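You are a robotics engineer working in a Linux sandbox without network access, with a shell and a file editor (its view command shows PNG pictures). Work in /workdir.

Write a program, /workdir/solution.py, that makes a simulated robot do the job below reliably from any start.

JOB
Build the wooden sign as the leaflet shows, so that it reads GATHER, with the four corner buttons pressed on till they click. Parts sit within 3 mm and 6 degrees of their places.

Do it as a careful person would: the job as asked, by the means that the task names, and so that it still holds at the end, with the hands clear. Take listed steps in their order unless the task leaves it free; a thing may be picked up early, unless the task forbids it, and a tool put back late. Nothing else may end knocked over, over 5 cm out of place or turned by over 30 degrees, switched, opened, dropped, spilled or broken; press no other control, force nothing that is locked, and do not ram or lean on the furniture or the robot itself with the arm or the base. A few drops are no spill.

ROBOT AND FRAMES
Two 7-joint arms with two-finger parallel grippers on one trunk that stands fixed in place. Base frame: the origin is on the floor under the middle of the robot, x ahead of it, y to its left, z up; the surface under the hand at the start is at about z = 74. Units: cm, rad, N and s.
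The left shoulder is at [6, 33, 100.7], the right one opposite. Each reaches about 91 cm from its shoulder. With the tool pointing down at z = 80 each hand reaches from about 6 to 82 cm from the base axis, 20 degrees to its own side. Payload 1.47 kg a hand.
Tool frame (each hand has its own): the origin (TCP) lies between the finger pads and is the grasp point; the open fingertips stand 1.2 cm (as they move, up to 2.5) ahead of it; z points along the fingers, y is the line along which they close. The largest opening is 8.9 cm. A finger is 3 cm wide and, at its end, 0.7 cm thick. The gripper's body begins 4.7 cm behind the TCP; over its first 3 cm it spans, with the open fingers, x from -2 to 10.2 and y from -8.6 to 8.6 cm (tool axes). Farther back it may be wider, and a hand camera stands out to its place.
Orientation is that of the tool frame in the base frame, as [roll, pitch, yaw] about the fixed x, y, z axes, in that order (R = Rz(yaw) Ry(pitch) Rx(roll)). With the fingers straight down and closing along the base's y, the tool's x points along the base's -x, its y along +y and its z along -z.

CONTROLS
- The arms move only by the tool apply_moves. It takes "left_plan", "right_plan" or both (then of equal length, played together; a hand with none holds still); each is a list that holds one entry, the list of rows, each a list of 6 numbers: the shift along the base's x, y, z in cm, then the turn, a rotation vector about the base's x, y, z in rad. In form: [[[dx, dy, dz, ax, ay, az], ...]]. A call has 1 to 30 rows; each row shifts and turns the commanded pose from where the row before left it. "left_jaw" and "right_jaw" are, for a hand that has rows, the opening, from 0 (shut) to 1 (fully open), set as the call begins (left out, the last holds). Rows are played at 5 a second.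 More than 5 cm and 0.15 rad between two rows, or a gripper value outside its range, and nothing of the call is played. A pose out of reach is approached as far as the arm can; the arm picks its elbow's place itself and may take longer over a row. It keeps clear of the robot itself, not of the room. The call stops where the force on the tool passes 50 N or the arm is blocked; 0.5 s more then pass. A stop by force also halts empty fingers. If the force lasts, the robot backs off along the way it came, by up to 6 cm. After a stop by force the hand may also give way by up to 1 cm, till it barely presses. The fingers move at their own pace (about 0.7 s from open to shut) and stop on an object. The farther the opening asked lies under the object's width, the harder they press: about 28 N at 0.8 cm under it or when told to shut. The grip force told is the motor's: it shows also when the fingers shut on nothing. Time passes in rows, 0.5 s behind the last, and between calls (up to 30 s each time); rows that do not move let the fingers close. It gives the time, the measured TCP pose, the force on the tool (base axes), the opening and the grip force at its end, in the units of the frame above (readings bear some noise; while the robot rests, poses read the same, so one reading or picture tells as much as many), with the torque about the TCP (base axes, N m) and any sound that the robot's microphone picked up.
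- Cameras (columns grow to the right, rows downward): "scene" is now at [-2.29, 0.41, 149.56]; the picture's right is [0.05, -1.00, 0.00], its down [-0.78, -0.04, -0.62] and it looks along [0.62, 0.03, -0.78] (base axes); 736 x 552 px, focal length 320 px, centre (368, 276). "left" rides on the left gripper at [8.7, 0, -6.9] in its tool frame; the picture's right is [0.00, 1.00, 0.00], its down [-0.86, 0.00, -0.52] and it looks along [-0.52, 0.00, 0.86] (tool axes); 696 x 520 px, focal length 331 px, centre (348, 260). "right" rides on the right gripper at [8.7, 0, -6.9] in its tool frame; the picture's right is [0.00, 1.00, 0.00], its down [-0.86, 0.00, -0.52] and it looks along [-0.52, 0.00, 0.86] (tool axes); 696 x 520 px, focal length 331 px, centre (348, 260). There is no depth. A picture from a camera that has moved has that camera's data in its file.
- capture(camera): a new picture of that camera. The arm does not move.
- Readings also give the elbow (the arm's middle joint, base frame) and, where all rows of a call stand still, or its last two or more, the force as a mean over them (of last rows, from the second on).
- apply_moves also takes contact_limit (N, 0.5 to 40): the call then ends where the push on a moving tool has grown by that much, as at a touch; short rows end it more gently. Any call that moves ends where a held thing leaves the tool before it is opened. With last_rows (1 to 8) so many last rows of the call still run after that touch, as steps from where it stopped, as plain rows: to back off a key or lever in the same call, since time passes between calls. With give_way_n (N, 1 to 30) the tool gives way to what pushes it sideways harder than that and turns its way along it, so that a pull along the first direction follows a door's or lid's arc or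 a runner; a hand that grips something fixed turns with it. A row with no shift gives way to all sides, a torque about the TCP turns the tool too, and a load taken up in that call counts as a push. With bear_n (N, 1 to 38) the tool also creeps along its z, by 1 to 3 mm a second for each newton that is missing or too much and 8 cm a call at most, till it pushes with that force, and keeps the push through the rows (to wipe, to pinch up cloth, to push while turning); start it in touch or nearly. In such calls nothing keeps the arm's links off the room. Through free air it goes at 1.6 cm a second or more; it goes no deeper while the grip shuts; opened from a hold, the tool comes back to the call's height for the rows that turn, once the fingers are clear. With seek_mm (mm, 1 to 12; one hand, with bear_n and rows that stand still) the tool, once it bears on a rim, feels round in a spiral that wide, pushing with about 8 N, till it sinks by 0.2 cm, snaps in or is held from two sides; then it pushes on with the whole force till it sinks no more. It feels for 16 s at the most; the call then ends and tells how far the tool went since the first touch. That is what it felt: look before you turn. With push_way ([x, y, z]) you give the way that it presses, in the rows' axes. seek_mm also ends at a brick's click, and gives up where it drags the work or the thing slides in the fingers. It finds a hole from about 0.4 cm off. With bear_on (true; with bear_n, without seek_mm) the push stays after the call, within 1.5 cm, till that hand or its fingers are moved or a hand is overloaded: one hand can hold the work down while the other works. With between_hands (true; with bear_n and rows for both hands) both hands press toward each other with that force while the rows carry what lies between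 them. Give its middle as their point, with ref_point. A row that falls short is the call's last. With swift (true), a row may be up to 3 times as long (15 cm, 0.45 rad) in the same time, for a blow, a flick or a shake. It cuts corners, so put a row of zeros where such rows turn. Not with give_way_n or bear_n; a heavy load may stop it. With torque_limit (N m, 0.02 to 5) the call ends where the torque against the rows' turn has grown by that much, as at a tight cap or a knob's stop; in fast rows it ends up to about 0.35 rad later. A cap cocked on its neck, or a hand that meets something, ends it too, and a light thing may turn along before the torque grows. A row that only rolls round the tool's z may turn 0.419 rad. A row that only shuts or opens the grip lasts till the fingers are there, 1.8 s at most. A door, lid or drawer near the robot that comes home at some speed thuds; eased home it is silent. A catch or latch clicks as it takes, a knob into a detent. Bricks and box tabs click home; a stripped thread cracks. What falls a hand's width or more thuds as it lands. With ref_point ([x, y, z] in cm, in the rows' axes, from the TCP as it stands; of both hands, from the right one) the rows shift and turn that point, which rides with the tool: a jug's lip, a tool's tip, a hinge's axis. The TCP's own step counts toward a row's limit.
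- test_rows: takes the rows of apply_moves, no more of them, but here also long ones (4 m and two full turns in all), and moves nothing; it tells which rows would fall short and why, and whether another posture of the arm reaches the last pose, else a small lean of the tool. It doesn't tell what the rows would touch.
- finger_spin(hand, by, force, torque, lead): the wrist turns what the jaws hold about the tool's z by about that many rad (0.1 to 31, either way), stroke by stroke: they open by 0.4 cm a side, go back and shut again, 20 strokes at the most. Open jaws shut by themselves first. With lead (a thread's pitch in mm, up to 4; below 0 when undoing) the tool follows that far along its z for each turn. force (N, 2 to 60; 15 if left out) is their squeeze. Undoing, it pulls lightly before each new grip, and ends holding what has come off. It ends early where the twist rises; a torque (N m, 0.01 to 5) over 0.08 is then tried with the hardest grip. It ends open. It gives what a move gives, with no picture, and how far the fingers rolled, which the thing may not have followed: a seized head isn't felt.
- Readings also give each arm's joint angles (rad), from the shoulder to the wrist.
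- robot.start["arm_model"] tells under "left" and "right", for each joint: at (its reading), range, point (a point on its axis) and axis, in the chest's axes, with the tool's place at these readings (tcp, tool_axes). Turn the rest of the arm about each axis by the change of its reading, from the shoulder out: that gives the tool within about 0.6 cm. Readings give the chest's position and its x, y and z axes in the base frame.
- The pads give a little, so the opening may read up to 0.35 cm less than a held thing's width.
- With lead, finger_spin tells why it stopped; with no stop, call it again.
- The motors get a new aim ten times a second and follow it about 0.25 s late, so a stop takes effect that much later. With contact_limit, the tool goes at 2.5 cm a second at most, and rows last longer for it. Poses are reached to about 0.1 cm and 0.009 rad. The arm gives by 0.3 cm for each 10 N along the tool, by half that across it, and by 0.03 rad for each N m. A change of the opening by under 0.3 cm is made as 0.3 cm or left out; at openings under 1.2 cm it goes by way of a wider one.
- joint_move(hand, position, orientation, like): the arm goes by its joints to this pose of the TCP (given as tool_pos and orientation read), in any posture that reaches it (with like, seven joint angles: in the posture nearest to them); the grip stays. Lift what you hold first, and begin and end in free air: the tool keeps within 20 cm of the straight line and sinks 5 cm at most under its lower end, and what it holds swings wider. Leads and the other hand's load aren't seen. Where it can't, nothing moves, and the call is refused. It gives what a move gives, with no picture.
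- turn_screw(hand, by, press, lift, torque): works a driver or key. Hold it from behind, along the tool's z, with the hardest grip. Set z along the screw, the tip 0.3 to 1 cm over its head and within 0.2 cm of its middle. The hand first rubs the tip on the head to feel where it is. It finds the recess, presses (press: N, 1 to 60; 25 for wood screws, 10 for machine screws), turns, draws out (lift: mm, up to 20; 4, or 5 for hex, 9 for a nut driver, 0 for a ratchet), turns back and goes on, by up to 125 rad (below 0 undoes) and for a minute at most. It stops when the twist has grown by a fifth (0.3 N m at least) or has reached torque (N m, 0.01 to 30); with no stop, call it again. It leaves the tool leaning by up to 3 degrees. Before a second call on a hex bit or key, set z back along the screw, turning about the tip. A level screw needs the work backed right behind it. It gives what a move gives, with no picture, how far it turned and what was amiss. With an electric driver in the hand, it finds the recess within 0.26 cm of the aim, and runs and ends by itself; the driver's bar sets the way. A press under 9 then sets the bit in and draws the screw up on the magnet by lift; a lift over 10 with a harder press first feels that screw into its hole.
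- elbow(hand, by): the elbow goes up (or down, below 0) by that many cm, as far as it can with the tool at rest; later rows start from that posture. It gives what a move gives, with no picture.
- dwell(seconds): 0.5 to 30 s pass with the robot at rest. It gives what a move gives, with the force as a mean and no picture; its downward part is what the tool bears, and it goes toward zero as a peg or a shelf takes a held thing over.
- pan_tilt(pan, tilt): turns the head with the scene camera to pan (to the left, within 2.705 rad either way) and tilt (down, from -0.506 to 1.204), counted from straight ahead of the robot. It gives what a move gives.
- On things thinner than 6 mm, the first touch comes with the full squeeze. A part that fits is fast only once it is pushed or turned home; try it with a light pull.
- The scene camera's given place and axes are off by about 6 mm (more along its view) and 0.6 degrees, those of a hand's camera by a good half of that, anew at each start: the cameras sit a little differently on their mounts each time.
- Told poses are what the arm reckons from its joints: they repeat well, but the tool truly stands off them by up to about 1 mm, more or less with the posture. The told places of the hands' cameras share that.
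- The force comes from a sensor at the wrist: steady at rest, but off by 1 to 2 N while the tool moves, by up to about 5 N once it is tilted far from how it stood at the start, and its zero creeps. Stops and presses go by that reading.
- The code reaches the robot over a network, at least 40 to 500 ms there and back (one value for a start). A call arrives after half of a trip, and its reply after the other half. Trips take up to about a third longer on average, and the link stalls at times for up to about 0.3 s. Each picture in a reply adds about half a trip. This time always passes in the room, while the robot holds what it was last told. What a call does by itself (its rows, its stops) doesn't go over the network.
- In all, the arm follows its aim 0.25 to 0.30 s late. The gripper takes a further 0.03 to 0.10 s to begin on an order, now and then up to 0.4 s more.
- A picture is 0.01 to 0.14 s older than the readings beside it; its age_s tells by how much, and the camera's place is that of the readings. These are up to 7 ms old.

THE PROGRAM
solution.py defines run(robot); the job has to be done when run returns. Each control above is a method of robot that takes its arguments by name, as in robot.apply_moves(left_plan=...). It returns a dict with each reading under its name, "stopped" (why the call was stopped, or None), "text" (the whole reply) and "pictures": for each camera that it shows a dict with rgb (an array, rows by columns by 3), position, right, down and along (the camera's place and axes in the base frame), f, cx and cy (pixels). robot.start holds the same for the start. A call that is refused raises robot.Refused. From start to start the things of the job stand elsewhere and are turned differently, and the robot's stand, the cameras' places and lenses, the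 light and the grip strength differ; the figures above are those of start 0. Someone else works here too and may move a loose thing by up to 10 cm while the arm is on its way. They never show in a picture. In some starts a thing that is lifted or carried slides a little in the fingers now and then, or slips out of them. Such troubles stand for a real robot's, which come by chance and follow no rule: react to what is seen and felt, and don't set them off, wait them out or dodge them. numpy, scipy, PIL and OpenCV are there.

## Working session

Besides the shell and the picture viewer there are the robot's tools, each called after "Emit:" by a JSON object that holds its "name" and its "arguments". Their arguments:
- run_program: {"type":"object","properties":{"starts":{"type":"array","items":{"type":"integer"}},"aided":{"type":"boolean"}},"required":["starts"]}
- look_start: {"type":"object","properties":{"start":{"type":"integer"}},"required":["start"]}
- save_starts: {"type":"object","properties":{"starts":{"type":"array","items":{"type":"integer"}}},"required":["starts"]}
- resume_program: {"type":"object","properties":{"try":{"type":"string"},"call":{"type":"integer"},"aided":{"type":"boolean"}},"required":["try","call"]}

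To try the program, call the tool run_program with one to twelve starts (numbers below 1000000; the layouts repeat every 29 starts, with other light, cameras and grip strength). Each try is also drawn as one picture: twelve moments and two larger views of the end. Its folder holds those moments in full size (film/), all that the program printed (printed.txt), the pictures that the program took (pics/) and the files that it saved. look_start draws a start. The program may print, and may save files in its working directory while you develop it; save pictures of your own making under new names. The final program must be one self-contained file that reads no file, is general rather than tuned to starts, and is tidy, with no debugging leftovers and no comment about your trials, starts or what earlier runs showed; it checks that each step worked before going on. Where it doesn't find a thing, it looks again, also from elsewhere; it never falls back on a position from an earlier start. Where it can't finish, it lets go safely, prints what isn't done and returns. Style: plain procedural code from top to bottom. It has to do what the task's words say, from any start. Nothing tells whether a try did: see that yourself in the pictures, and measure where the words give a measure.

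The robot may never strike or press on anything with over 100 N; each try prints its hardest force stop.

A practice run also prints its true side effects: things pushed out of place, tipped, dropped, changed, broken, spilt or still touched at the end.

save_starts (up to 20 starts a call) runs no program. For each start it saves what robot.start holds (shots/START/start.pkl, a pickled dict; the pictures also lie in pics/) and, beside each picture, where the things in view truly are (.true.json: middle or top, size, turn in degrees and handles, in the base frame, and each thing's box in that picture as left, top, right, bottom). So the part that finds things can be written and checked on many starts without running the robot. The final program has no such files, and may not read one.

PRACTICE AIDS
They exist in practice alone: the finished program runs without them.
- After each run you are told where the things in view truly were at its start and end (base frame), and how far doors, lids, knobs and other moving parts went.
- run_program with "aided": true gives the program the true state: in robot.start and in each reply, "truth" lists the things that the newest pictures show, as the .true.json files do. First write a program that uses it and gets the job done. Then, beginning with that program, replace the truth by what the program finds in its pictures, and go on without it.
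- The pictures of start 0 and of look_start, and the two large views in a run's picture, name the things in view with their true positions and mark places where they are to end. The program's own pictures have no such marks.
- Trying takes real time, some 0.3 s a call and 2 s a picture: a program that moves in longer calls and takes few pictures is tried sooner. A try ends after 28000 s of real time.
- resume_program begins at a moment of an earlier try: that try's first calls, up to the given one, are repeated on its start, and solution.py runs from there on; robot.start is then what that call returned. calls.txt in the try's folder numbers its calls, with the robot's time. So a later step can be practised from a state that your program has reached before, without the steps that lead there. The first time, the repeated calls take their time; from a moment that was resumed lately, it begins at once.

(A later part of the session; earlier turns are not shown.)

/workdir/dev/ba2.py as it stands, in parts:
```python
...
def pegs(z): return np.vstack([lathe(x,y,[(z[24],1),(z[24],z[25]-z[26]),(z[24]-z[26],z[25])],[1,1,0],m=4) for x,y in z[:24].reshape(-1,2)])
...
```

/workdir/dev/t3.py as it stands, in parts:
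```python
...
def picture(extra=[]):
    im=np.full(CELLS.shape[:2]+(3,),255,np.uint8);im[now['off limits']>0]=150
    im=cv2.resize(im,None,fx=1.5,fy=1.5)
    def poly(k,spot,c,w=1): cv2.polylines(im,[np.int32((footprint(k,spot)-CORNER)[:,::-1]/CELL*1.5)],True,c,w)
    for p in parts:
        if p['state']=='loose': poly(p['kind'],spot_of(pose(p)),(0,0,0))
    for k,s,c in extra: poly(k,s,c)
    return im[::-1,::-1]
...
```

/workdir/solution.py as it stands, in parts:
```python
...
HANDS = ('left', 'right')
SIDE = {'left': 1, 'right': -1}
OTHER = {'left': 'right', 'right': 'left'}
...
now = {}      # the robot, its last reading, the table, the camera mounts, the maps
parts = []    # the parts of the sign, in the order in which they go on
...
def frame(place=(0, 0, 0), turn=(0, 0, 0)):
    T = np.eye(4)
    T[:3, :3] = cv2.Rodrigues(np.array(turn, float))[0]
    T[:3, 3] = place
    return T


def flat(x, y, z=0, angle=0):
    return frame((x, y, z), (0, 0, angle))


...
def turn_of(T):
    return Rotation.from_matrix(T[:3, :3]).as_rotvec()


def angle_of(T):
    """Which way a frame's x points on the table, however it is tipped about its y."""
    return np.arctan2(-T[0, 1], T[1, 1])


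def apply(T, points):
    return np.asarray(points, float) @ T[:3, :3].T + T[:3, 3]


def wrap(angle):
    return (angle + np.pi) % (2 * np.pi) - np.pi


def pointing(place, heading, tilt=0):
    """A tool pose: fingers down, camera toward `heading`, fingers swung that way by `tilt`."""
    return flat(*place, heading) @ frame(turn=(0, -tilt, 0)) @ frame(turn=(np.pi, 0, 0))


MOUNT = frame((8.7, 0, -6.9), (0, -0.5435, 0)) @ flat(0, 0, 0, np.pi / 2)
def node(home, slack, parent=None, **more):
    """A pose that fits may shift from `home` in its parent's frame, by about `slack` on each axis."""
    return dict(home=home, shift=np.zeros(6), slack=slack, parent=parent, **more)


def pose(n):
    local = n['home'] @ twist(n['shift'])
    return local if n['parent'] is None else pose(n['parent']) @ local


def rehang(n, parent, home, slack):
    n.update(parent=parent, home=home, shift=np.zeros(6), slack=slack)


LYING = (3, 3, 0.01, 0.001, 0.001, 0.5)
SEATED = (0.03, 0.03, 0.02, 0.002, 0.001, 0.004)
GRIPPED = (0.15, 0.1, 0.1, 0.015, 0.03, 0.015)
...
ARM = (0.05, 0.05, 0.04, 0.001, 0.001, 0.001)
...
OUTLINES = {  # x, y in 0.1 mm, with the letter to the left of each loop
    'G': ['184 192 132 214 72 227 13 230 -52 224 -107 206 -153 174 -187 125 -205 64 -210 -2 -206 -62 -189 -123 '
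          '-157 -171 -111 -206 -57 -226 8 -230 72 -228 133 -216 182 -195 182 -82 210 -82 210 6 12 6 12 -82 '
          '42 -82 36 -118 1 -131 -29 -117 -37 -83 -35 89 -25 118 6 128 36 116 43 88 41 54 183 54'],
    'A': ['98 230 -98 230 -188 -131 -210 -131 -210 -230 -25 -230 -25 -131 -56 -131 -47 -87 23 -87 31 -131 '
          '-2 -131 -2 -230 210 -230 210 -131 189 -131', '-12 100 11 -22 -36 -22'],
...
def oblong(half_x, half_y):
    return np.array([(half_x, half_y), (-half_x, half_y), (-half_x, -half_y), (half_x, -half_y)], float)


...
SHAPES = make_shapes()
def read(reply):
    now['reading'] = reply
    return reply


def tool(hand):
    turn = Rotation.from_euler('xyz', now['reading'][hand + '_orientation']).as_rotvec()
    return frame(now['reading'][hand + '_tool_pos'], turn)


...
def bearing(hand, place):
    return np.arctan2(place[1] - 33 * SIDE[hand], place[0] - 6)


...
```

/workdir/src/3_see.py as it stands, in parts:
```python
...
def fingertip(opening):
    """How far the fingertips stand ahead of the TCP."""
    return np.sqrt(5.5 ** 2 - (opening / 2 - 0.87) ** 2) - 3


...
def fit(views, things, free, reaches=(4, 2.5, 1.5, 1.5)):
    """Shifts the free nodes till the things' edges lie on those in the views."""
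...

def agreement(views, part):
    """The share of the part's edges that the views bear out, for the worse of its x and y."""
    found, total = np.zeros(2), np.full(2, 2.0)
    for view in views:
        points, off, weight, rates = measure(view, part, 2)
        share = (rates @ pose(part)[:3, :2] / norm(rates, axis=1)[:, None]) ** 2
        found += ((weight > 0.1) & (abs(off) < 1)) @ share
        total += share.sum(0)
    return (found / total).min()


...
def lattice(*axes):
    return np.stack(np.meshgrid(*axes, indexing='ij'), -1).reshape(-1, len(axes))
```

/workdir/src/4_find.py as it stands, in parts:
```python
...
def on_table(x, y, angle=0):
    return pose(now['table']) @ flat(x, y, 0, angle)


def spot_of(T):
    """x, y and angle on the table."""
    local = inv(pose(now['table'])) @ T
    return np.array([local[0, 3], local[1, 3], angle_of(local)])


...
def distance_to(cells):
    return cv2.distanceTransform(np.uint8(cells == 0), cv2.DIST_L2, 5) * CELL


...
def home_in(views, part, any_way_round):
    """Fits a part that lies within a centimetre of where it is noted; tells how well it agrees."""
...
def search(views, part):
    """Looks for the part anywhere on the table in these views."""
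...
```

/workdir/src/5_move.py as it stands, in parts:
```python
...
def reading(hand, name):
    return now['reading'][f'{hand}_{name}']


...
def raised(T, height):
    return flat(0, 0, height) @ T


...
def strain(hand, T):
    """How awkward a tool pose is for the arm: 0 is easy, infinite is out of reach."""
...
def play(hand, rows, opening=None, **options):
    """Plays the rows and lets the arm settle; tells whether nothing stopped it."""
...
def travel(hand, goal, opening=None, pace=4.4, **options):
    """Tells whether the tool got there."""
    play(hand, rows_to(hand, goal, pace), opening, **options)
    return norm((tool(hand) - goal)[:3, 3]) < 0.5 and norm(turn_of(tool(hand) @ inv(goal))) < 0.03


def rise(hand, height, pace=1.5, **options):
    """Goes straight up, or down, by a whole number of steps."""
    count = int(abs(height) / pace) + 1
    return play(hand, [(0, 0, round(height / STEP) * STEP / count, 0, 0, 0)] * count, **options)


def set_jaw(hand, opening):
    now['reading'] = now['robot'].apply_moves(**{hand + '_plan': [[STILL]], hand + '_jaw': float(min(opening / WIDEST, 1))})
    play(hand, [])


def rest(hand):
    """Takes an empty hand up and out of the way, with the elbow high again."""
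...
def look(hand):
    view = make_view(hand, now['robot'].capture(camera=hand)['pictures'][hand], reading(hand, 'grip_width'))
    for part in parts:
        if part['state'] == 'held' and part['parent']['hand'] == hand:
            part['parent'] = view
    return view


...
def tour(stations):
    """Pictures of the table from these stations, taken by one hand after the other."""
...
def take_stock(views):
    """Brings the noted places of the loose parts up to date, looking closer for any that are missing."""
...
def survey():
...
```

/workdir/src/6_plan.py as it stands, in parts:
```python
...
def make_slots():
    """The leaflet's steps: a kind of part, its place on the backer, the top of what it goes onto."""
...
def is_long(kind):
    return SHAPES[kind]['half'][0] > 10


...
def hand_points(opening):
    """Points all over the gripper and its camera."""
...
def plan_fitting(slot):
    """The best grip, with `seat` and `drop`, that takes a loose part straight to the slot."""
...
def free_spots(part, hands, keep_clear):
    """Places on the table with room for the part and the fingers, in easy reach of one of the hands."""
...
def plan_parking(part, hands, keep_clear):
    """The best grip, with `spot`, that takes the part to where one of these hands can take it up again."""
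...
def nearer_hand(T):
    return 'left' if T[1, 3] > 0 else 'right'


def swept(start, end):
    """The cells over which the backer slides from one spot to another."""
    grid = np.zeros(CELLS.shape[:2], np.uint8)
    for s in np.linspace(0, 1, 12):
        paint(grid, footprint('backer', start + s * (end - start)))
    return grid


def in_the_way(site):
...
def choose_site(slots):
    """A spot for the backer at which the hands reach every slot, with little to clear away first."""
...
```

View /workdir/dev/a.png

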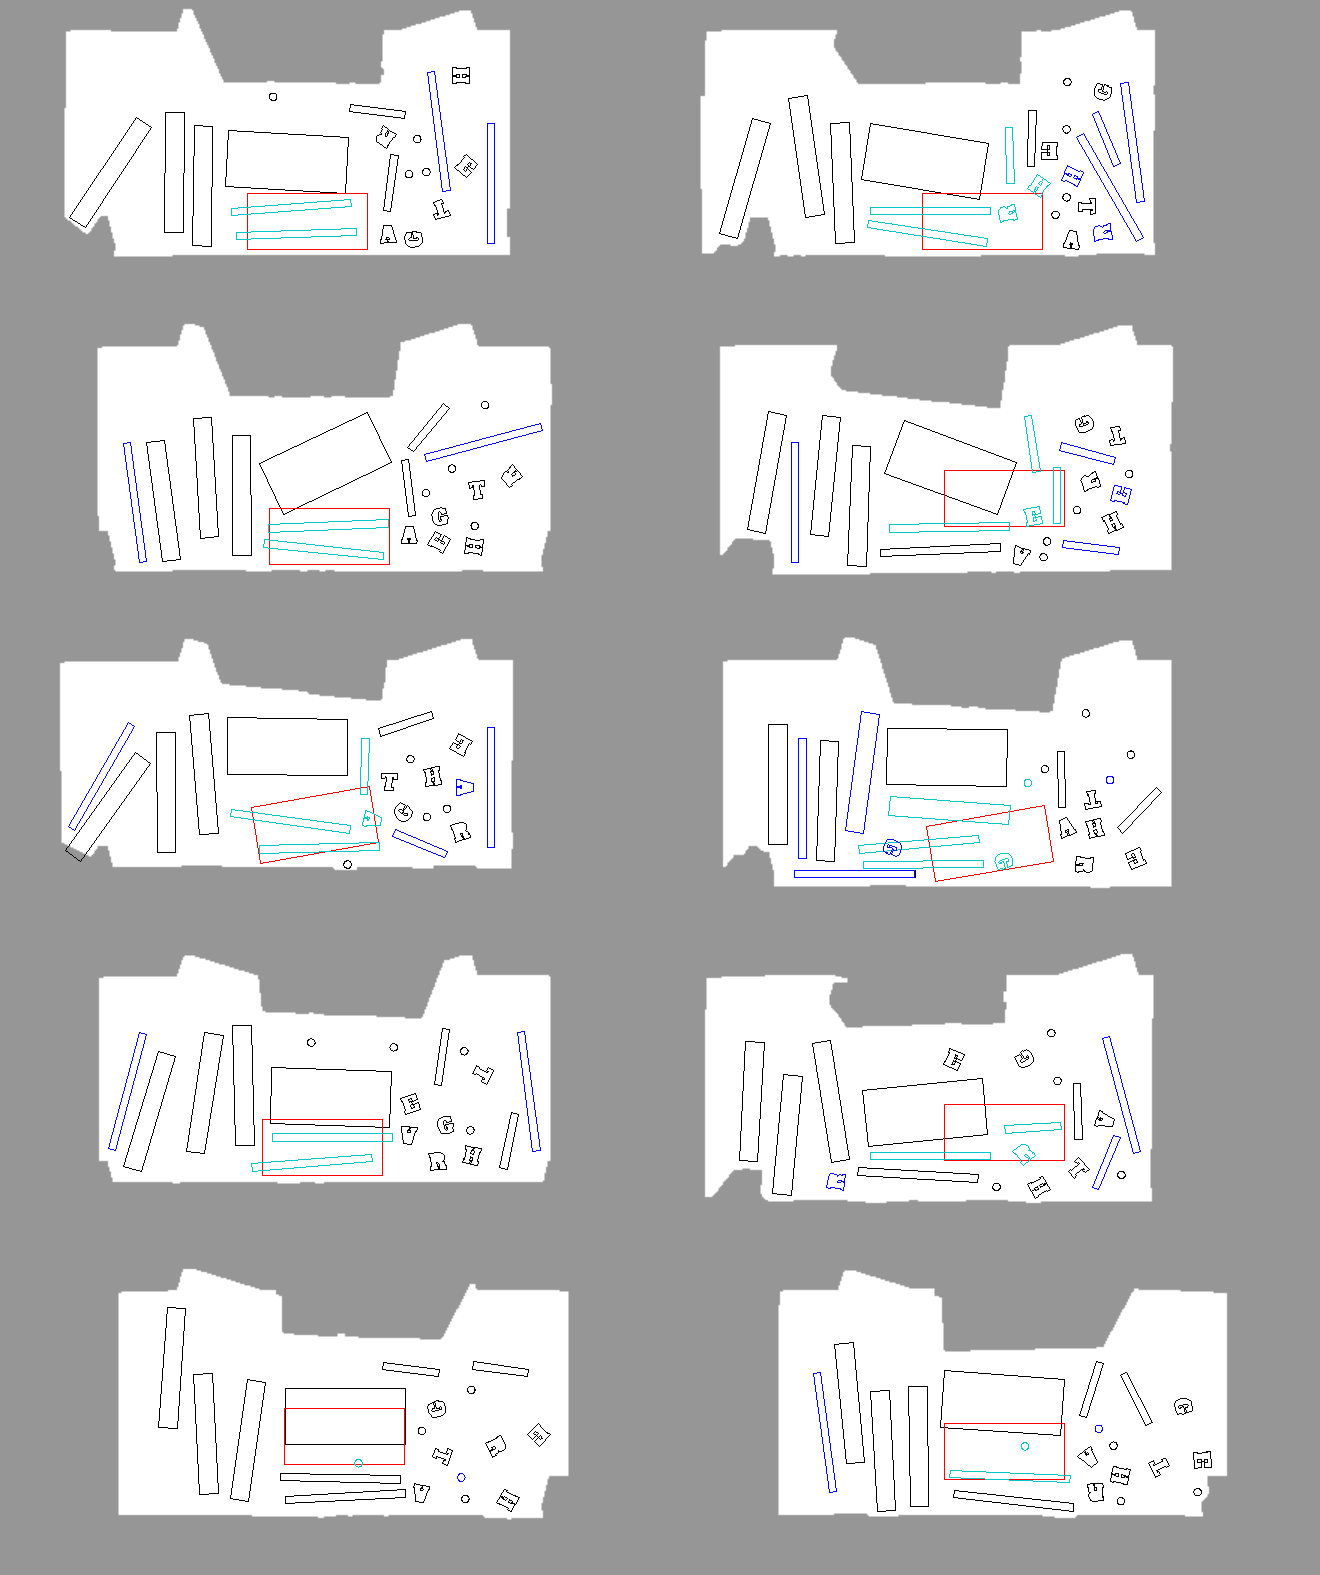

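```bash
cd /workdir; cat > src/7_work.py <<'E'
# ---------------------------------------------------------------- taking, carrying and putting down

def within_reach(hand, T):
    back = np.r_[np.cos(bearing(hand, T)), np.sin(bearing(hand, T)), 0]
    return next((frame(-d * back) @ T for d in range(10) if strain(hand, frame(-d * back) @ T) < 1), T)


def as_read(view, T):
    """A tool pose reckoned from the hand's newest view, in terms of the arm's own readings."""
    return frame((tool(view['hand']) - pose(view))[:3, 3]) @ T


def close_on(hand, part, hold, width, opening):
    """Looks at the part from afar and from close by, and shuts the fingers on it."""
    travel(hand, within_reach(hand, raised(pose(part) @ hold, 13)), WIDEST)
    view = look(hand)
    if home_in([view], part, False) < 0.45:
        part['state'] = 'lost'
        return False
    over = SHAPES[part['kind']]['boxes'][:, 1, 2].max() + 0.4
    if not travel(hand, as_read(view, raised(pose(part) @ hold, over)), opening, 2.5):
        return False
    view = look(hand)
    fit([view], [part], [part], (6, 3, 1.5))
    if agreement([view], part, not is_long(part['kind'])) < 0.4:
        part['state'] = 'lost'
        return False
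    lay(part, pose(part))
    travel(hand, as_read(view, raised(pose(part) @ hold, over)))
    if not rise(hand, (as_read(view, pose(part) @ hold) - tool(hand))[2, 3] + (tool(hand) - pose(view))[2, 3] * 0, 0.3, contact_limit=6):
        return False
    set_jaw(hand, 0)
    return True


E
cat > src/7_work.py <<'E'
# ---------------------------------------------------------------- taking, carrying and putting down

def within_reach(hand, T):
    back = np.r_[np.cos(bearing(hand, T)), np.sin(bearing(hand, T)), 0]
    return next((frame(-d * back) @ T for d in range(10) if strain(hand, frame(-d * back) @ T) < 1), T)


def close_on(hand, part, hold, opening):
    """Looks at the part from afar and from close by, and shuts the fingers on it.
    Gives the tool's pose then, or None if the part or the way down to it was not as expected."""
    travel(hand, within_reach(hand, raised(pose(part) @ hold, 13)), WIDEST)
    if home_in([look(hand)], part, False) < 0.45:
        return None
    over = SHAPES[part['kind']]['boxes'][:, 1, 2].max() + 0.4
    if not travel(hand, raised(pose(part) @ hold, over), opening, 2.5):
        return None
    view = look(hand)
    fit([view], [part], [part], (6, 3, 1.5))
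    lay(part, pose(part))
    if agreement([view], part, not is_long(part['kind'])) < 0.4:
        return None
    skew = frame((tool(hand) - pose(view))[:3, 3])
    travel(hand, skew @ raised(pose(part) @ hold, over))
    if not rise(hand, (skew @ pose(part) @ hold - tool(hand))[2, 3], 0.3, contact_limit=6):
        return None
    set_jaw(hand, 0)
    return inv(skew) @ tool(hand)


def pick_up(grip):
    hand, part = grip['hand'], grip['part']
    at = close_on(hand, part, grip['held'] @ grip['hold'], grip['opening'])
    if at is None:
        return False
    width = reading(hand, 'grip_width')
    loosely = grip['askew'] and part['kind'] in OUTLINES
    if not (3.5 < width < 6.5 if loosely else abs(width - 2 * SHAPES[part['kind']]['half'][1]) < 0.4):
        set_jaw(hand, grip['opening'])
        return False
    x, _, z = (inv(at) @ pose(part) @ grip['held'] @ grip['hold'])[:3, 3]
    rehang(part, node(at, ARM, hand=hand), frame((x, 0, z)) @ inv(grip['hold']), GRIPPED)
    part['state'] = 'held'
    return rise(hand, CARRY) and holding(grip)


def holding(grip):
    return reading(grip['hand'], 'grip_width') > 1.2


def carry(grip, goal):
    """Carries the part at its height to over `goal`, turning it only near the robot's middle."""
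    hand, start = grip['hand'], tool(grip['hand'])
    end = goal @ inv(grip['part']['home'])
    end[2, 3] += pose(now['table'])[2, 3] + CARRY - goal[2, 3]
    far = 56 + 15 * np.arccos(-start[2, 2].clip(-1, 1))
    wide = 25 if is_long(grip['part']['kind']) else 45
    stops = []
    for T, sideways in ((start, 99), (start, wide), (end, wide), (end, 99)):
        stop = T.copy()
        stop[:2, 3] = min(T[0, 3], far), np.clip(T[1, 3], -sideways, sideways)
        stops.append(stop)
    for stop in stops:
        if norm(stop - tool(hand)) > 1 or norm(turn_of(stop @ inv(tool(hand)))) > 0.1:
            travel(hand, stop, pace=3.5)
        if not holding(grip):
            return False
    return travel(hand, end, pace=3.5) and holding(grip)


def put_down(grip, spot):
    """Sets the held part on the table; tells whether it got down to it."""
    hand, part = grip['hand'], grip['part']
    if not carry(grip, spot):
        return False
    height = (tool(hand) @ part['home'] - spot)[2, 3]
    if rise(hand, 0.4 - height, 0.4, contact_limit=5):
        rise(hand, -0.6, 0.1, contact_limit=4)
    if (tool(hand) @ part['home'] - spot)[2, 3] > 0.7:
        rise(hand, CARRY - (tool(hand) @ part['home'] - spot)[2, 3])
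        return False
    let_go(grip)
    lay(part, spot)
    rise(hand, 12, 3)
    set_jaw(hand, WIDEST)
    if not search([look(hand)], part) if grip['askew'] else home_in([look(hand)], part, False) < 0.45:
        part['state'] = 'lost'
    return True


def let_go(grip):
    set_jaw(grip['hand'], reading(grip['hand'], 'grip_width') + 0.8)


def tidy_up(grip):
    """After a mishap: frees the hand, setting down what it still holds, and looks the table over again."""
    hand, part = grip['hand'], grip['part']
    part['failures'] += 1
    for _ in range(4):
        if part['state'] == 'held' and holding(grip):
            spots, costs = free_spots(part, [hand], now['keep clear'])
            spots = np.vstack([spots, spots + (0, 0, np.pi)])
            costs = np.tile(costs, 2) + np.random.rand(len(spots))
            spots = [on_table(*spot) for spot in spots[np.argsort(costs)[:200]]]
            put_down(grip, next((T for T in spots if strain(hand, T @ grip['hold']) < 1), spots[0]))
    if part['state'] == 'held':
        part['state'] = 'lost'
    for each in HANDS:
        rest(each)
    take_stock(tour(OVERVIEW))


def park(part, hands):
    """Moves a loose part to a free place; tells whether it tried."""
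    grip = plan_parking(part, hands, now['keep clear'])
    if grip is None:
        return False
    if pick_up(grip) and put_down(grip, grip['spot']):
        rest(grip['hand'])
    else:
        tidy_up(grip)
    return True


# ---------------------------------------------------------------- bringing the backer within reach

def draw_backer(site):
    """Slides the backer to the site, pinching a corner post and the peg beside it."""
    backer, options = parts[0], []
    for x, y, heading in lattice((-15, 15), (-3.3, 3.3), (0, np.pi)):
        hold = pointing((x, y, 1.05 + fingertip(7.2)), heading)
        room = gap(apply(pose(backer) @ hold, hand_points(7.9)), backer)
        for hand in HANDS:
            effort = strain(hand, pose(backer) @ hold) + strain(hand, on_table(*site) @ hold)
            options.append((effort + 5 * max(0, 0.4 - room) + 0.1 * y, hand, hold))
    cost, hand, hold = min(options, key=lambda option: option[0])
    at = close_on(hand, backer, hold, 8.1) if cost < np.inf else None
    if at is not None:
        if abs(reading(hand, 'grip_width') - 7.1) < 0.4:
            goal = on_table(*site) @ inv(pose(backer)) @ tool(hand)
            travel(hand, raised(goal, (tool(hand) - goal)[2, 3]), pace=0.5, contact_limit=15)
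            lay(backer, tool(hand) @ inv(at) @ pose(backer))
        set_jaw(hand, 8.1)
    rest(hand)


def prepare_site(slots):
    """Clears a place that both hands reach and draws the backer there; tells whether it lies well."""
    backer, site = parts[0], None
    for _ in range(25):
        if backer['state'] == 'lost':
            return False
        if np.sin(angle_of(pose(backer))) > 0:
            lay(backer, pose(backer) @ flat(0, 0, 0, np.pi))
        site = choose_site(slots) if site is None else site
        start = spot_of(pose(backer))
        if site is None or norm((start - site) * (1, 1, 15)) < 1.5:
            now['keep clear'] = np.uint8(distance_to(swept(start, start)) < 1.2)
            return site is not None
        now['keep clear'] = np.uint8((distance_to(swept(start, site)) < 0.5) | (distance_to(swept(site, site)) < 1.2))
        blocking = sorted(in_the_way(site), key=lambda part: -SHAPES[part['kind']]['half'][0])
        if blocking:
            if not any(park(part, HANDS if is_long(part['kind']) else [nearer_hand(pose(part))]) for part in blocking):
                return False
        else:
            draw_backer(site)
            take_stock(tour(OVERVIEW))
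    return False


# ---------------------------------------------------------------- fitting a part to the sign

def seat_of(grip):
    """Where the part is to sit; the letters go by the white slat's pegs."""
    if grip['part']['kind'] in OUTLINES:
        return pose(parts[1]) @ inv(parts[1]['home']) @ grip['place']
    return pose(parts[0]) @ grip['place']


def watch(grip):
    """Sets the free hand's camera over its end of a long part's place."""
    hand = OTHER[grip['hand']]
    side = np.array([0, SIDE[hand], 0])
    target = max(apply(seat_of(grip), [(-14, 0, 2), (14, 0, 2)]), key=lambda point: point @ side)
    eye = target + 16 * side + (8, 0, 23)
    along = (target - eye) / norm(target - eye)
    right = np.cross((-1, 0, 0), along)
    C = frame(eye)
    C[:3, :3] = np.c_[right / norm(right), np.cross(along, right / norm(right)), along]
    travel(hand, C @ inv(MOUNT))


def study(grip):
    """Fits the part and the sign to new pictures; tells whether both are borne out."""
    part, backer = grip['part'], parts[0]
    views = [look(grip['hand'])] + ([look(OTHER[grip['hand']])] if is_long(part['kind']) else [])
    sign = [other for other in parts if other is backer or other['state'] == 'placed' and other is not part]
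    fit(views, sign + [part], sign + [part] + views, (6, 4, 2.5, 1.5, 1.5))
    lay(backer, pose(backer))
    return agreement(views, part) > 0.4


def misfit(part, goal):
    """How far the part's corners are from where `goal` has them."""
    if part['kind'] == 'button':
        return norm((pose(part) - goal)[:3, 3])
    corners = np.c_[oblong(*SHAPES[part['kind']]['half']), np.zeros(4)]
    return norm(apply(pose(part), corners) - apply(goal, corners), axis=1).max()


def correction(hand, part, goal):
    """The row, in whole steps of the arm, that brings the held part nearest to `goal`."""
    start, T = Rotation.from_matrix(tool(hand)[:3, :3]), pose(part)
    wanted = turn_of(goal @ inv(T)) * (1, 1, part['kind'] != 'button')
    steps = wrap((Rotation.from_rotvec(wanted) * start).as_euler('xyz') - start.as_euler('xyz')) / TURN_STEP
    steps = np.rint(steps) * (abs(steps) > 0.6)
    turn = Rotation.from_euler('xyz', start.as_euler('xyz') + steps * TURN_STEP) * start.inv()
    tcp = pose(part['parent'])[:3, 3]
    steps = (goal[:3, 3] - tcp - turn.apply(T[:3, 3] - tcp)) / STEP
    return np.r_[np.rint(steps) * (abs(steps) > 0.55) * STEP, turn.as_rotvec()]


def line_up(grip, height):
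    """Brings the part, as last studied, to `height` over its seat, and looks and corrects till it is there."""
    hand, part = grip['hand'], grip['part']
    for _ in range(4):
        row = correction(hand, part, raised(seat_of(grip), height))
        if norm(row) < 1e-6:
            break
        count = int(max(norm(row[:3]), 20 * norm(row[3:]))) + 1
        play(hand, [row / count] * count)
        if not holding(grip) or not study(grip):
            return False
    return True


def height_of(grip):
    return (pose(grip['part']) - seat_of(grip))[2, 3]


def sink(grip, entry):
    """Lowers the lined-up part onto its pins, in two stages; tells whether it went all the way."""
    hand, part = grip['hand'], grip['part']
    for height in (entry - 0.5, grip['drop'] - 0.1):
        depth = height_of(grip) - height
        if depth < 1.3 or rise(hand, 0.5 - depth, 0.25, contact_limit=8):
            rise(hand, -depth if depth < 1.3 else -0.5, 0.1, contact_limit=8)
        if not holding(grip) or not study(grip) or misfit(part, raised(seat_of(grip), max(height, 0))) > 0.25:
            return part['kind'] == 'button' and height < 0
    return True


def put_on(grip, slot):
    hand, part, backer = grip['hand'], grip['part'], parts[0]
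    if not carry(grip, seat_of(grip)):
        return False
    if is_long(part['kind']):
        watch(grip)
    for _ in range(3):
        over = max(slot['entry'] + 0.3, 1.9 if part['kind'] in OUTLINES else 0)
        if not study(grip) or not line_up(grip, over + 0.5) or not line_up(grip, over):
            return False
        if sink(grip, slot['entry']):
            break
        rise(hand, over + 0.5 - height_of(grip), 0.3)
    else:
        return False
    if part['kind'] == 'button':
        rise(hand, -1.3, 0.1, contact_limit=35)
    let_go(grip)
    rehang(part, backer, grip['place'], (0.05, 0.05, 0.4, 0.05, 0.05, 0.02))
    part['state'] = 'placed'
    rise(hand, 7, 1)
    set_jaw(hand, WIDEST)
    study(grip)
    rehang(part, backer, grip['place'], SEATED)
    return True


def fill(slot):
    """Puts a part of the right kind in this slot; tells whether it did."""
    for _ in range(10):
        if any(part['state'] == 'lost' for part in parts):
            take_stock(tour(OVERVIEW))
        grip = plan_fitting(slot)
        if grip is None:
            loose = [part for part in parts if part['kind'] == slot['kind'] and part['state'] == 'loose']
            if not any(park(part, [nearer_hand(pose(parts[0]) @ slot['place'])]) for part in loose):
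                return False
        elif pick_up(grip) and put_on(grip, slot):
            rest(OTHER[grip['hand']]) if is_long(slot['kind']) else None
            rest(grip['hand'])
            return True
        else:
            tidy_up(grip)
    return False


def run(robot):
    now.clear()
    now.update(robot=robot, reading=robot.start, table=node(flat(0, 0, 74), (1e-4, 1e-4, 1, 0.001, 0.001, 1e-6)))
    slots = make_slots()
    parts[:] = [node(np.eye(4), LYING, kind=kind, state='lost', failures=0)
                for kind in ['backer'] + [slot['kind'] for slot in slots]]
    for hand in HANDS:
        rest(hand)
    survey()
    if not prepare_site(slots):
        print('The backer could not be brought within reach.')
        return
    for slot in slots:
        if not fill(slot):
            print('Not done:', slot['kind'])
            return
E
python - <<'E'
s=open('/workdir/src/3_see.py').read()
s=s.replace('''def agreement(views, part):
    """The share of the part's edges that the views bear out, for the worse of its x and y."""''','''def agreement(views, part, lengthwise=True):
    """The share of the part's edges that the views bear out, for the worse of its x and y, or its y alone."""''').replace("    return (found / total).min()","    return (found / total)[0 if lengthwise else 1:].min()")
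open('/workdir/src/3_see.py','w').write(s)
E
cat > dev/debug.py <<'E'


# ================= development only
import pickle, time, traceback, copy
np.set_printoptions(precision=3, suppress=True, linewidth=200)
DBG = dict(n=0, log=[], truth=None, views=[], calls=0)
NAMES={'sign backer':'backer','white slat':'white slat','teal slat':'teal slat','long frame rail':'long rail','short frame rail':'short rail','gold corner button':'button','red letter':'G','orange letter':'A','yellow letter':'T','green letter':'H','blue letter':'E','purple letter':'R'}
OUT = open('dbg.txt', 'w')
def say(*a):
    print('%5.0f #%d' % (now['reading']['t'], DBG['calls']), *a, file=OUT, flush=True)
def brief(*a):
    say(*a); DBG.setdefault('brief', []).append(' '.join(str(x) for x in a))
def hook(name, after=None, before=None):
    f = globals()[name]
    def g(*a, **k):
        if before: before(*a, **k)
        r = f(*a, **k)
        if after: after(r, *a, **k)
        return r
    globals()[name] = g
def a_view(v, hand, picture, opening):
    v['id'] = DBG['n']; DBG['n'] += 1; v['rgb'] = picture['rgb']
    cv2.imwrite('v%03d.png' % v['id'], picture['rgb'][..., ::-1])
    DBG['log'].append(dict(h=hand, pic={k: x for k, x in picture.items() if k != 'rgb'}, r={k: x for k, x in now['reading'].items() if k not in ('pictures', 'text', 'arm_model')}))
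    DBG['views'] = DBG['views'][-1:] + [v]
hook('make_view', a_view)
def light(n, memo):
    if n is None: return None
    if id(n) not in memo:
        memo[id(n)] = {k: copy.deepcopy(x) for k, x in n.items() if k not in ('parent', 'slopes', 'grain', 'tint', 'rgb')}
        memo[id(n)]['parent'] = light(n['parent'], memo)
    return memo[id(n)]
def state():
    memo = {}
    return dict(parts=[light(p, memo) for p in parts], table=light(now['table'], memo), mounts={h: light(m, memo) for h, m in now['mounts'].items()}, tint=now.get('table tint'))
def a_look(v, hand): DBG['log'][-1]['state'] = state()
hook('look', a_look)
def a_play(r, hand, rows, opening=None, **o):
    R = now['reading']
    if not r or 'contact_limit' in o:
        say('  play', hand, len(rows), np.sum(rows, 0) if len(rows) else '', o, 'z', R[hand + '_tool_pos'][2], 'F', R[hand + '_wrist_force'], 'T', R[hand + '_torque'], 'w', R[hand + '_grip_width'], R['stopped'])
hook('play', a_play)
def a_travel(r, hand, goal, *a, **k):
    if not r: brief('  TRAVEL SHORT', hand, goal[:3, 3], (tool(hand) - goal)[:3, 3], turn_of(tool(hand) @ inv(goal)), reading(hand, 'joint angles'), now['reading']['stopped'])
hook('travel', a_travel)
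hook('home_in', lambda r, views, part, any_: say('  home_in', part['kind'], 'v', [v['id'] for v in views], '%.2f' % r, spot_of(pose(part))) if len(views) == 1 or r < .55 else None)
hook('search', lambda r, views, part: say('  search', part['kind'], r, spot_of(pose(part))) if now.get('off limits') is not None or not r else None)
def b_pick(g):
    say('PICK', g['part']['kind'], g['hand'], spot_of(pose(g['part'])), 'hold', g['hold'][:3, 3], 'tilt %.2f' % np.arccos(-g['hold'][2, 2].clip(-1, 1)), 'askew', g['askew'], 'cost %.1f %.1f' % (g['cost'], g['crowding']), 'open %.1f' % g['opening'], 'spot' in g and spot_of(g['spot']), g.get('drop'))
hook('pick_up', lambda r, g: (say if r else brief)('  picked' if r else 'PICK FAILED', g['part']['kind'], reading(g['hand'], 'grip_width'), reading(g['hand'], 'joint angles')), b_pick)
hook('put_down', lambda r, g, s: (say if r else brief)('  put_down', g['part']['kind'], r))
hook('tidy_up', None, lambda g: brief('TIDY', g['part']['kind'], g['part']['state']))
hook('choose_site', lambda r, s: say('SITE', r, spot_of(pose(parts[0])), [p['kind'] for p in in_the_way(r)] if r is not None else ''))
hook('draw_backer', lambda r, s: say('DRAWN', spot_of(pose(parts[0]))))
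hook('survey', lambda r: say('SURVEY', pose(now['table'])[2], [m['shift'] for m in now['mounts'].values()], [p['kind'] for p in parts if p['state'] == 'lost']))
def a_study(r, g):
    p = g['part']; views = DBG['views'][-2:] if is_long(p['kind']) else DBG['views'][-1:]
    e = inv(seat_of(g)) @ pose(p)
    say('  study', r, 'v', [v['id'] for v in views], 'err', e[:3, 3], np.degrees(turn_of(e)).round(2), 'inhand', p['shift'][:3], np.degrees(p['shift'][3:]).round(2), 'agree %.2f %.2f' % (agreement(views, p), agreement(views, parts[0])), 'sign', spot_of(pose(parts[0])) * (1, 1, 57.296))
hook('study', a_study)
hook('sink', lambda r, g, e: None if r else brief('  SINK FAILED', g['part']['kind']))
hook('put_on', lambda r, g, s: (say if r else brief)('  put_on', g['part']['kind'], r))
_run = run
def run(robot):
    for name in ('apply_moves', 'capture', 'joint_move', 'dwell'):
        def counted(*a, _f=getattr(robot, name), **k):
            DBG['calls'] += 1
            r = _f(*a, **k)
            for line in r.get('text', '').splitlines():
                if any(w in line.lower() for w in ('sound', 'click', 'thud', 'heard')): say('  SOUND', line, [k for k in r if 'sound' in k])
            return r
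        setattr(robot, name, counted)
    t0 = time.process_time()
    try:
        _run(robot)
    except Exception:
        print(traceback.format_exc()[-900:])
    pickle.dump(DBG['log'], open('log.pkl', 'wb'))
    print('\n'.join(x[:110] for x in DBG.get('brief', [])[:10]))
    print('placed', sum(p['state'] == 'placed' for p in parts), 'pics', DBG['n'], 'cpu %.0f' % (time.process_time() - t0))
E
cat > dev/mk.sh <<'E'
cd /workdir; cat src/[1-7]_*.py > solution.py; [ "$1" = final ] || cat dev/debug.py >> solution.py; python -m py_compile solution.py && wc -l solution.py
E
sh dev/mk.sh
```

```text
1348 solution.py
```

Emit:
{"name": "run_program", "arguments": {"starts": [2,47]}}

```text
start 2: the program ran to its end; ended at 1752 s after 1144 calls; force stops 0; side effects: none; picture: runs/012_start2/film.png
truly, at the start (base frame, cm): sign backer middle [67.6, -4.2, 76.2], turned -91.0 degrees; teal slat middle [63.8, 20.2, 74.5], turned 3.0 degrees; long frame rail middle [47.5, -1.9, 74.8], turned -89.0 degrees; short frame rail middle [69.7, -24.3, 74.8], turned -95.0 degrees; teal slat middle [57.0, 40.9, 74.5], turned -7.0 degrees; long frame rail middle [53.7, -2.5, 74.8], turned -86.0 degrees; short frame rail middle [83.6, -39.1, 74.8], turned 64.0 degrees; red letter middle [52.8, -55.1, 74.8], turned 34.0 degrees; orange letter middle [44.2, -24.7, 74.8], turned 153.0 degrees; yellow letter middle [60.1, -37.4, 74.8], turned -88.0 degrees; green letter middle [69.6, -35.0, 74.8], turned -176.0 degrees; blue letter middle [54.7, -25.4, 74.8], turned 2.0 degrees; purple letter middle [52.0, -31.9, 74.8], turned -78.0 degrees; white slat middle [60.2, 27.9, 74.8], turned 0.0 degrees; gold corner button middle [54.8, -41.3, 74.8], turned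 83.0 degrees; gold corner button middle [49.1, -42.9, 74.8], turned -120.0 degrees
truly, at the end (base frame, cm): sign backer middle [59.0, -2.0, 76.2], turned -90.0 degrees; teal slat middle [64.0, -2.0, 75.4], turned 90.0 degrees; long frame rail middle [65.5, -2.0, 76.7], turned 90.0 degrees; short frame rail middle [59.1, 13.0, 76.7], turned -90.0 degrees; teal slat middle [54.0, -2.1, 75.4], turned -90.0 degrees; long frame rail middle [52.5, -2.0, 76.7], turned -90.0 degrees; short frame rail middle [59.0, -17.1, 76.7], turned 90.0 degrees; red letter middle [52.8, -55.1, 74.8], turned 34.0 degrees; orange letter middle [44.2, -24.7, 74.8], turned 153.0 degrees; yellow letter middle [60.1, -37.4, 74.8], turned -88.0 degrees; green letter middle [69.6, -35.0, 74.8], turned -176.0 degrees; blue letter middle [54.7, -25.4, 74.8], turned 2.0 degrees; purple letter middle [52.0, -31.9, 74.8], turned -78.0 degrees; white slat middle [59.0, -2.0, 75.7], turned -90.0 degrees; gold corner button middle [45.2, 10.1, 74.8], turned 46.0 degrees; gold corner button middle [44.1, 16.0, 74.8], turned 173.0 degrees
Not done: button
  TRAVEL SHORT left [56.502 24.151 85.118] [ 0.108 -0.801  0.382] [ 0.036 -0.016 -0.014] [-0.838, 0.623, 0.906
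  SINK FAILED teal slat
  SINK FAILED teal slat
  SINK FAILED teal slat
  put_on teal slat False
TIDY teal slat held
  SINK FAILED short rail
  put_on button False
TIDY button held
  put_on button False
placed 7 pics 402 cpu 86

start 47: the program ran to its end; ended at 2230 s after 1461 calls; force stops 0; side effects: none; picture: runs/012_start47/film.png
truly, at the start (base frame, cm): sign backer middle [66.2, -4.0, 76.2], turned -90.0 degrees; teal slat middle [59.9, 21.9, 74.5], turned -8.0 degrees; long frame rail middle [44.9, -4.1, 74.8], turned -87.0 degrees; short frame rail middle [78.9, -21.6, 74.8], turned 173.0 degrees; teal slat middle [79.2, 42.1, 74.5], turned 176.0 degrees; long frame rail middle [49.8, -2.8, 74.8], turned -91.0 degrees; short frame rail middle [78.9, -45.5, 74.8], turned -8.0 degrees; red letter middle [68.2, -28.5, 74.8], turned 12.0 degrees; orange letter middle [45.7, -24.2, 74.8], turned 82.0 degrees; yellow letter middle [55.9, -29.9, 74.8], turned 162.0 degrees; green letter middle [44.0, -47.4, 74.8], turned 150.0 degrees; blue letter middle [61.4, -55.7, 74.8], turned 136.0 degrees; purple letter middle [58.3, -44.4, 74.8], turned -150.0 degrees; white slat middle [61.5, 33.1, 74.8], turned 3.0 degrees; gold corner button middle [53.8, -7.6, 74.8], turned -178.0 degrees; gold corner button middle [62.5, -24.5, 74.8], turned -19.0 degrees
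truly, at the end (base frame, cm): sign backer middle [57.4, -6.2, 76.2], turned -80.0 degrees; teal slat middle [65.9, 17.9, 74.5], turned -23.0 degrees; long frame rail middle [44.9, -4.1, 74.8], turned -87.0 degrees; short frame rail middle [78.9, -21.6, 74.8], turned 173.0 degrees; teal slat middle [55.8, -3.1, 77.1], turned 105.0 degrees; long frame rail middle [58.9, -37.0, 74.8], turned -165.0 degrees; short frame rail middle [78.9, -45.5, 74.8], turned -8.0 degrees; red letter middle [68.2, -28.5, 74.8], turned 12.0 degrees; orange letter middle [45.7, -24.2, 74.8], turned 82.0 degrees; yellow letter middle [55.9, -29.9, 74.8], turned 162.0 degrees; green letter middle [44.0, -47.4, 74.8], turned 150.0 degrees; blue letter middle [61.4, -55.7, 74.8], turned 136.0 degrees; purple letter middle [58.3, -44.4, 74.8], turned -150.0 degrees; white slat middle [57.4, -6.2, 75.7], turned -80.0 degrees; gold corner button middle [48.0, -32.0, 74.8], turned 94.0 degrees; gold corner button middle [62.0, -29.0, 74.8], turned -92.0 degrees
Not done: teal slat
  TRAVEL SHORT left [56.502 24.151 85.118] [-0.022 -0.681  0.182] [ 0.026 -0.003 -0.01 ] [-0.883, 0.667, 0.955
PICK FAILED button 8.87 [0.298, 0.304, 0.211, 1.859, -0.08, 0.983, 0.056]
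TIDY button loose
PICK FAILED button 8.87 [0.29, 0.302, 0.22, 1.866, -0.086, 0.976, 0.072]
TIDY button loose
PICK FAILED button 8.87 [0.222, 0.309, 0.295, 1.861, -0.11, 0.988, 0.679]
TIDY button loose
PICK FAILED button 8.87 [0.222, 0.309, 0.295, 1.862, -0.106, 0.981, 0.517]
TIDY button loose
PICK FAILED button 8.87 [0.257, 0.311, 0.258, 1.855, -0.099, 0.99, 0.326]
placed 1 pics 588 cpu 113
```

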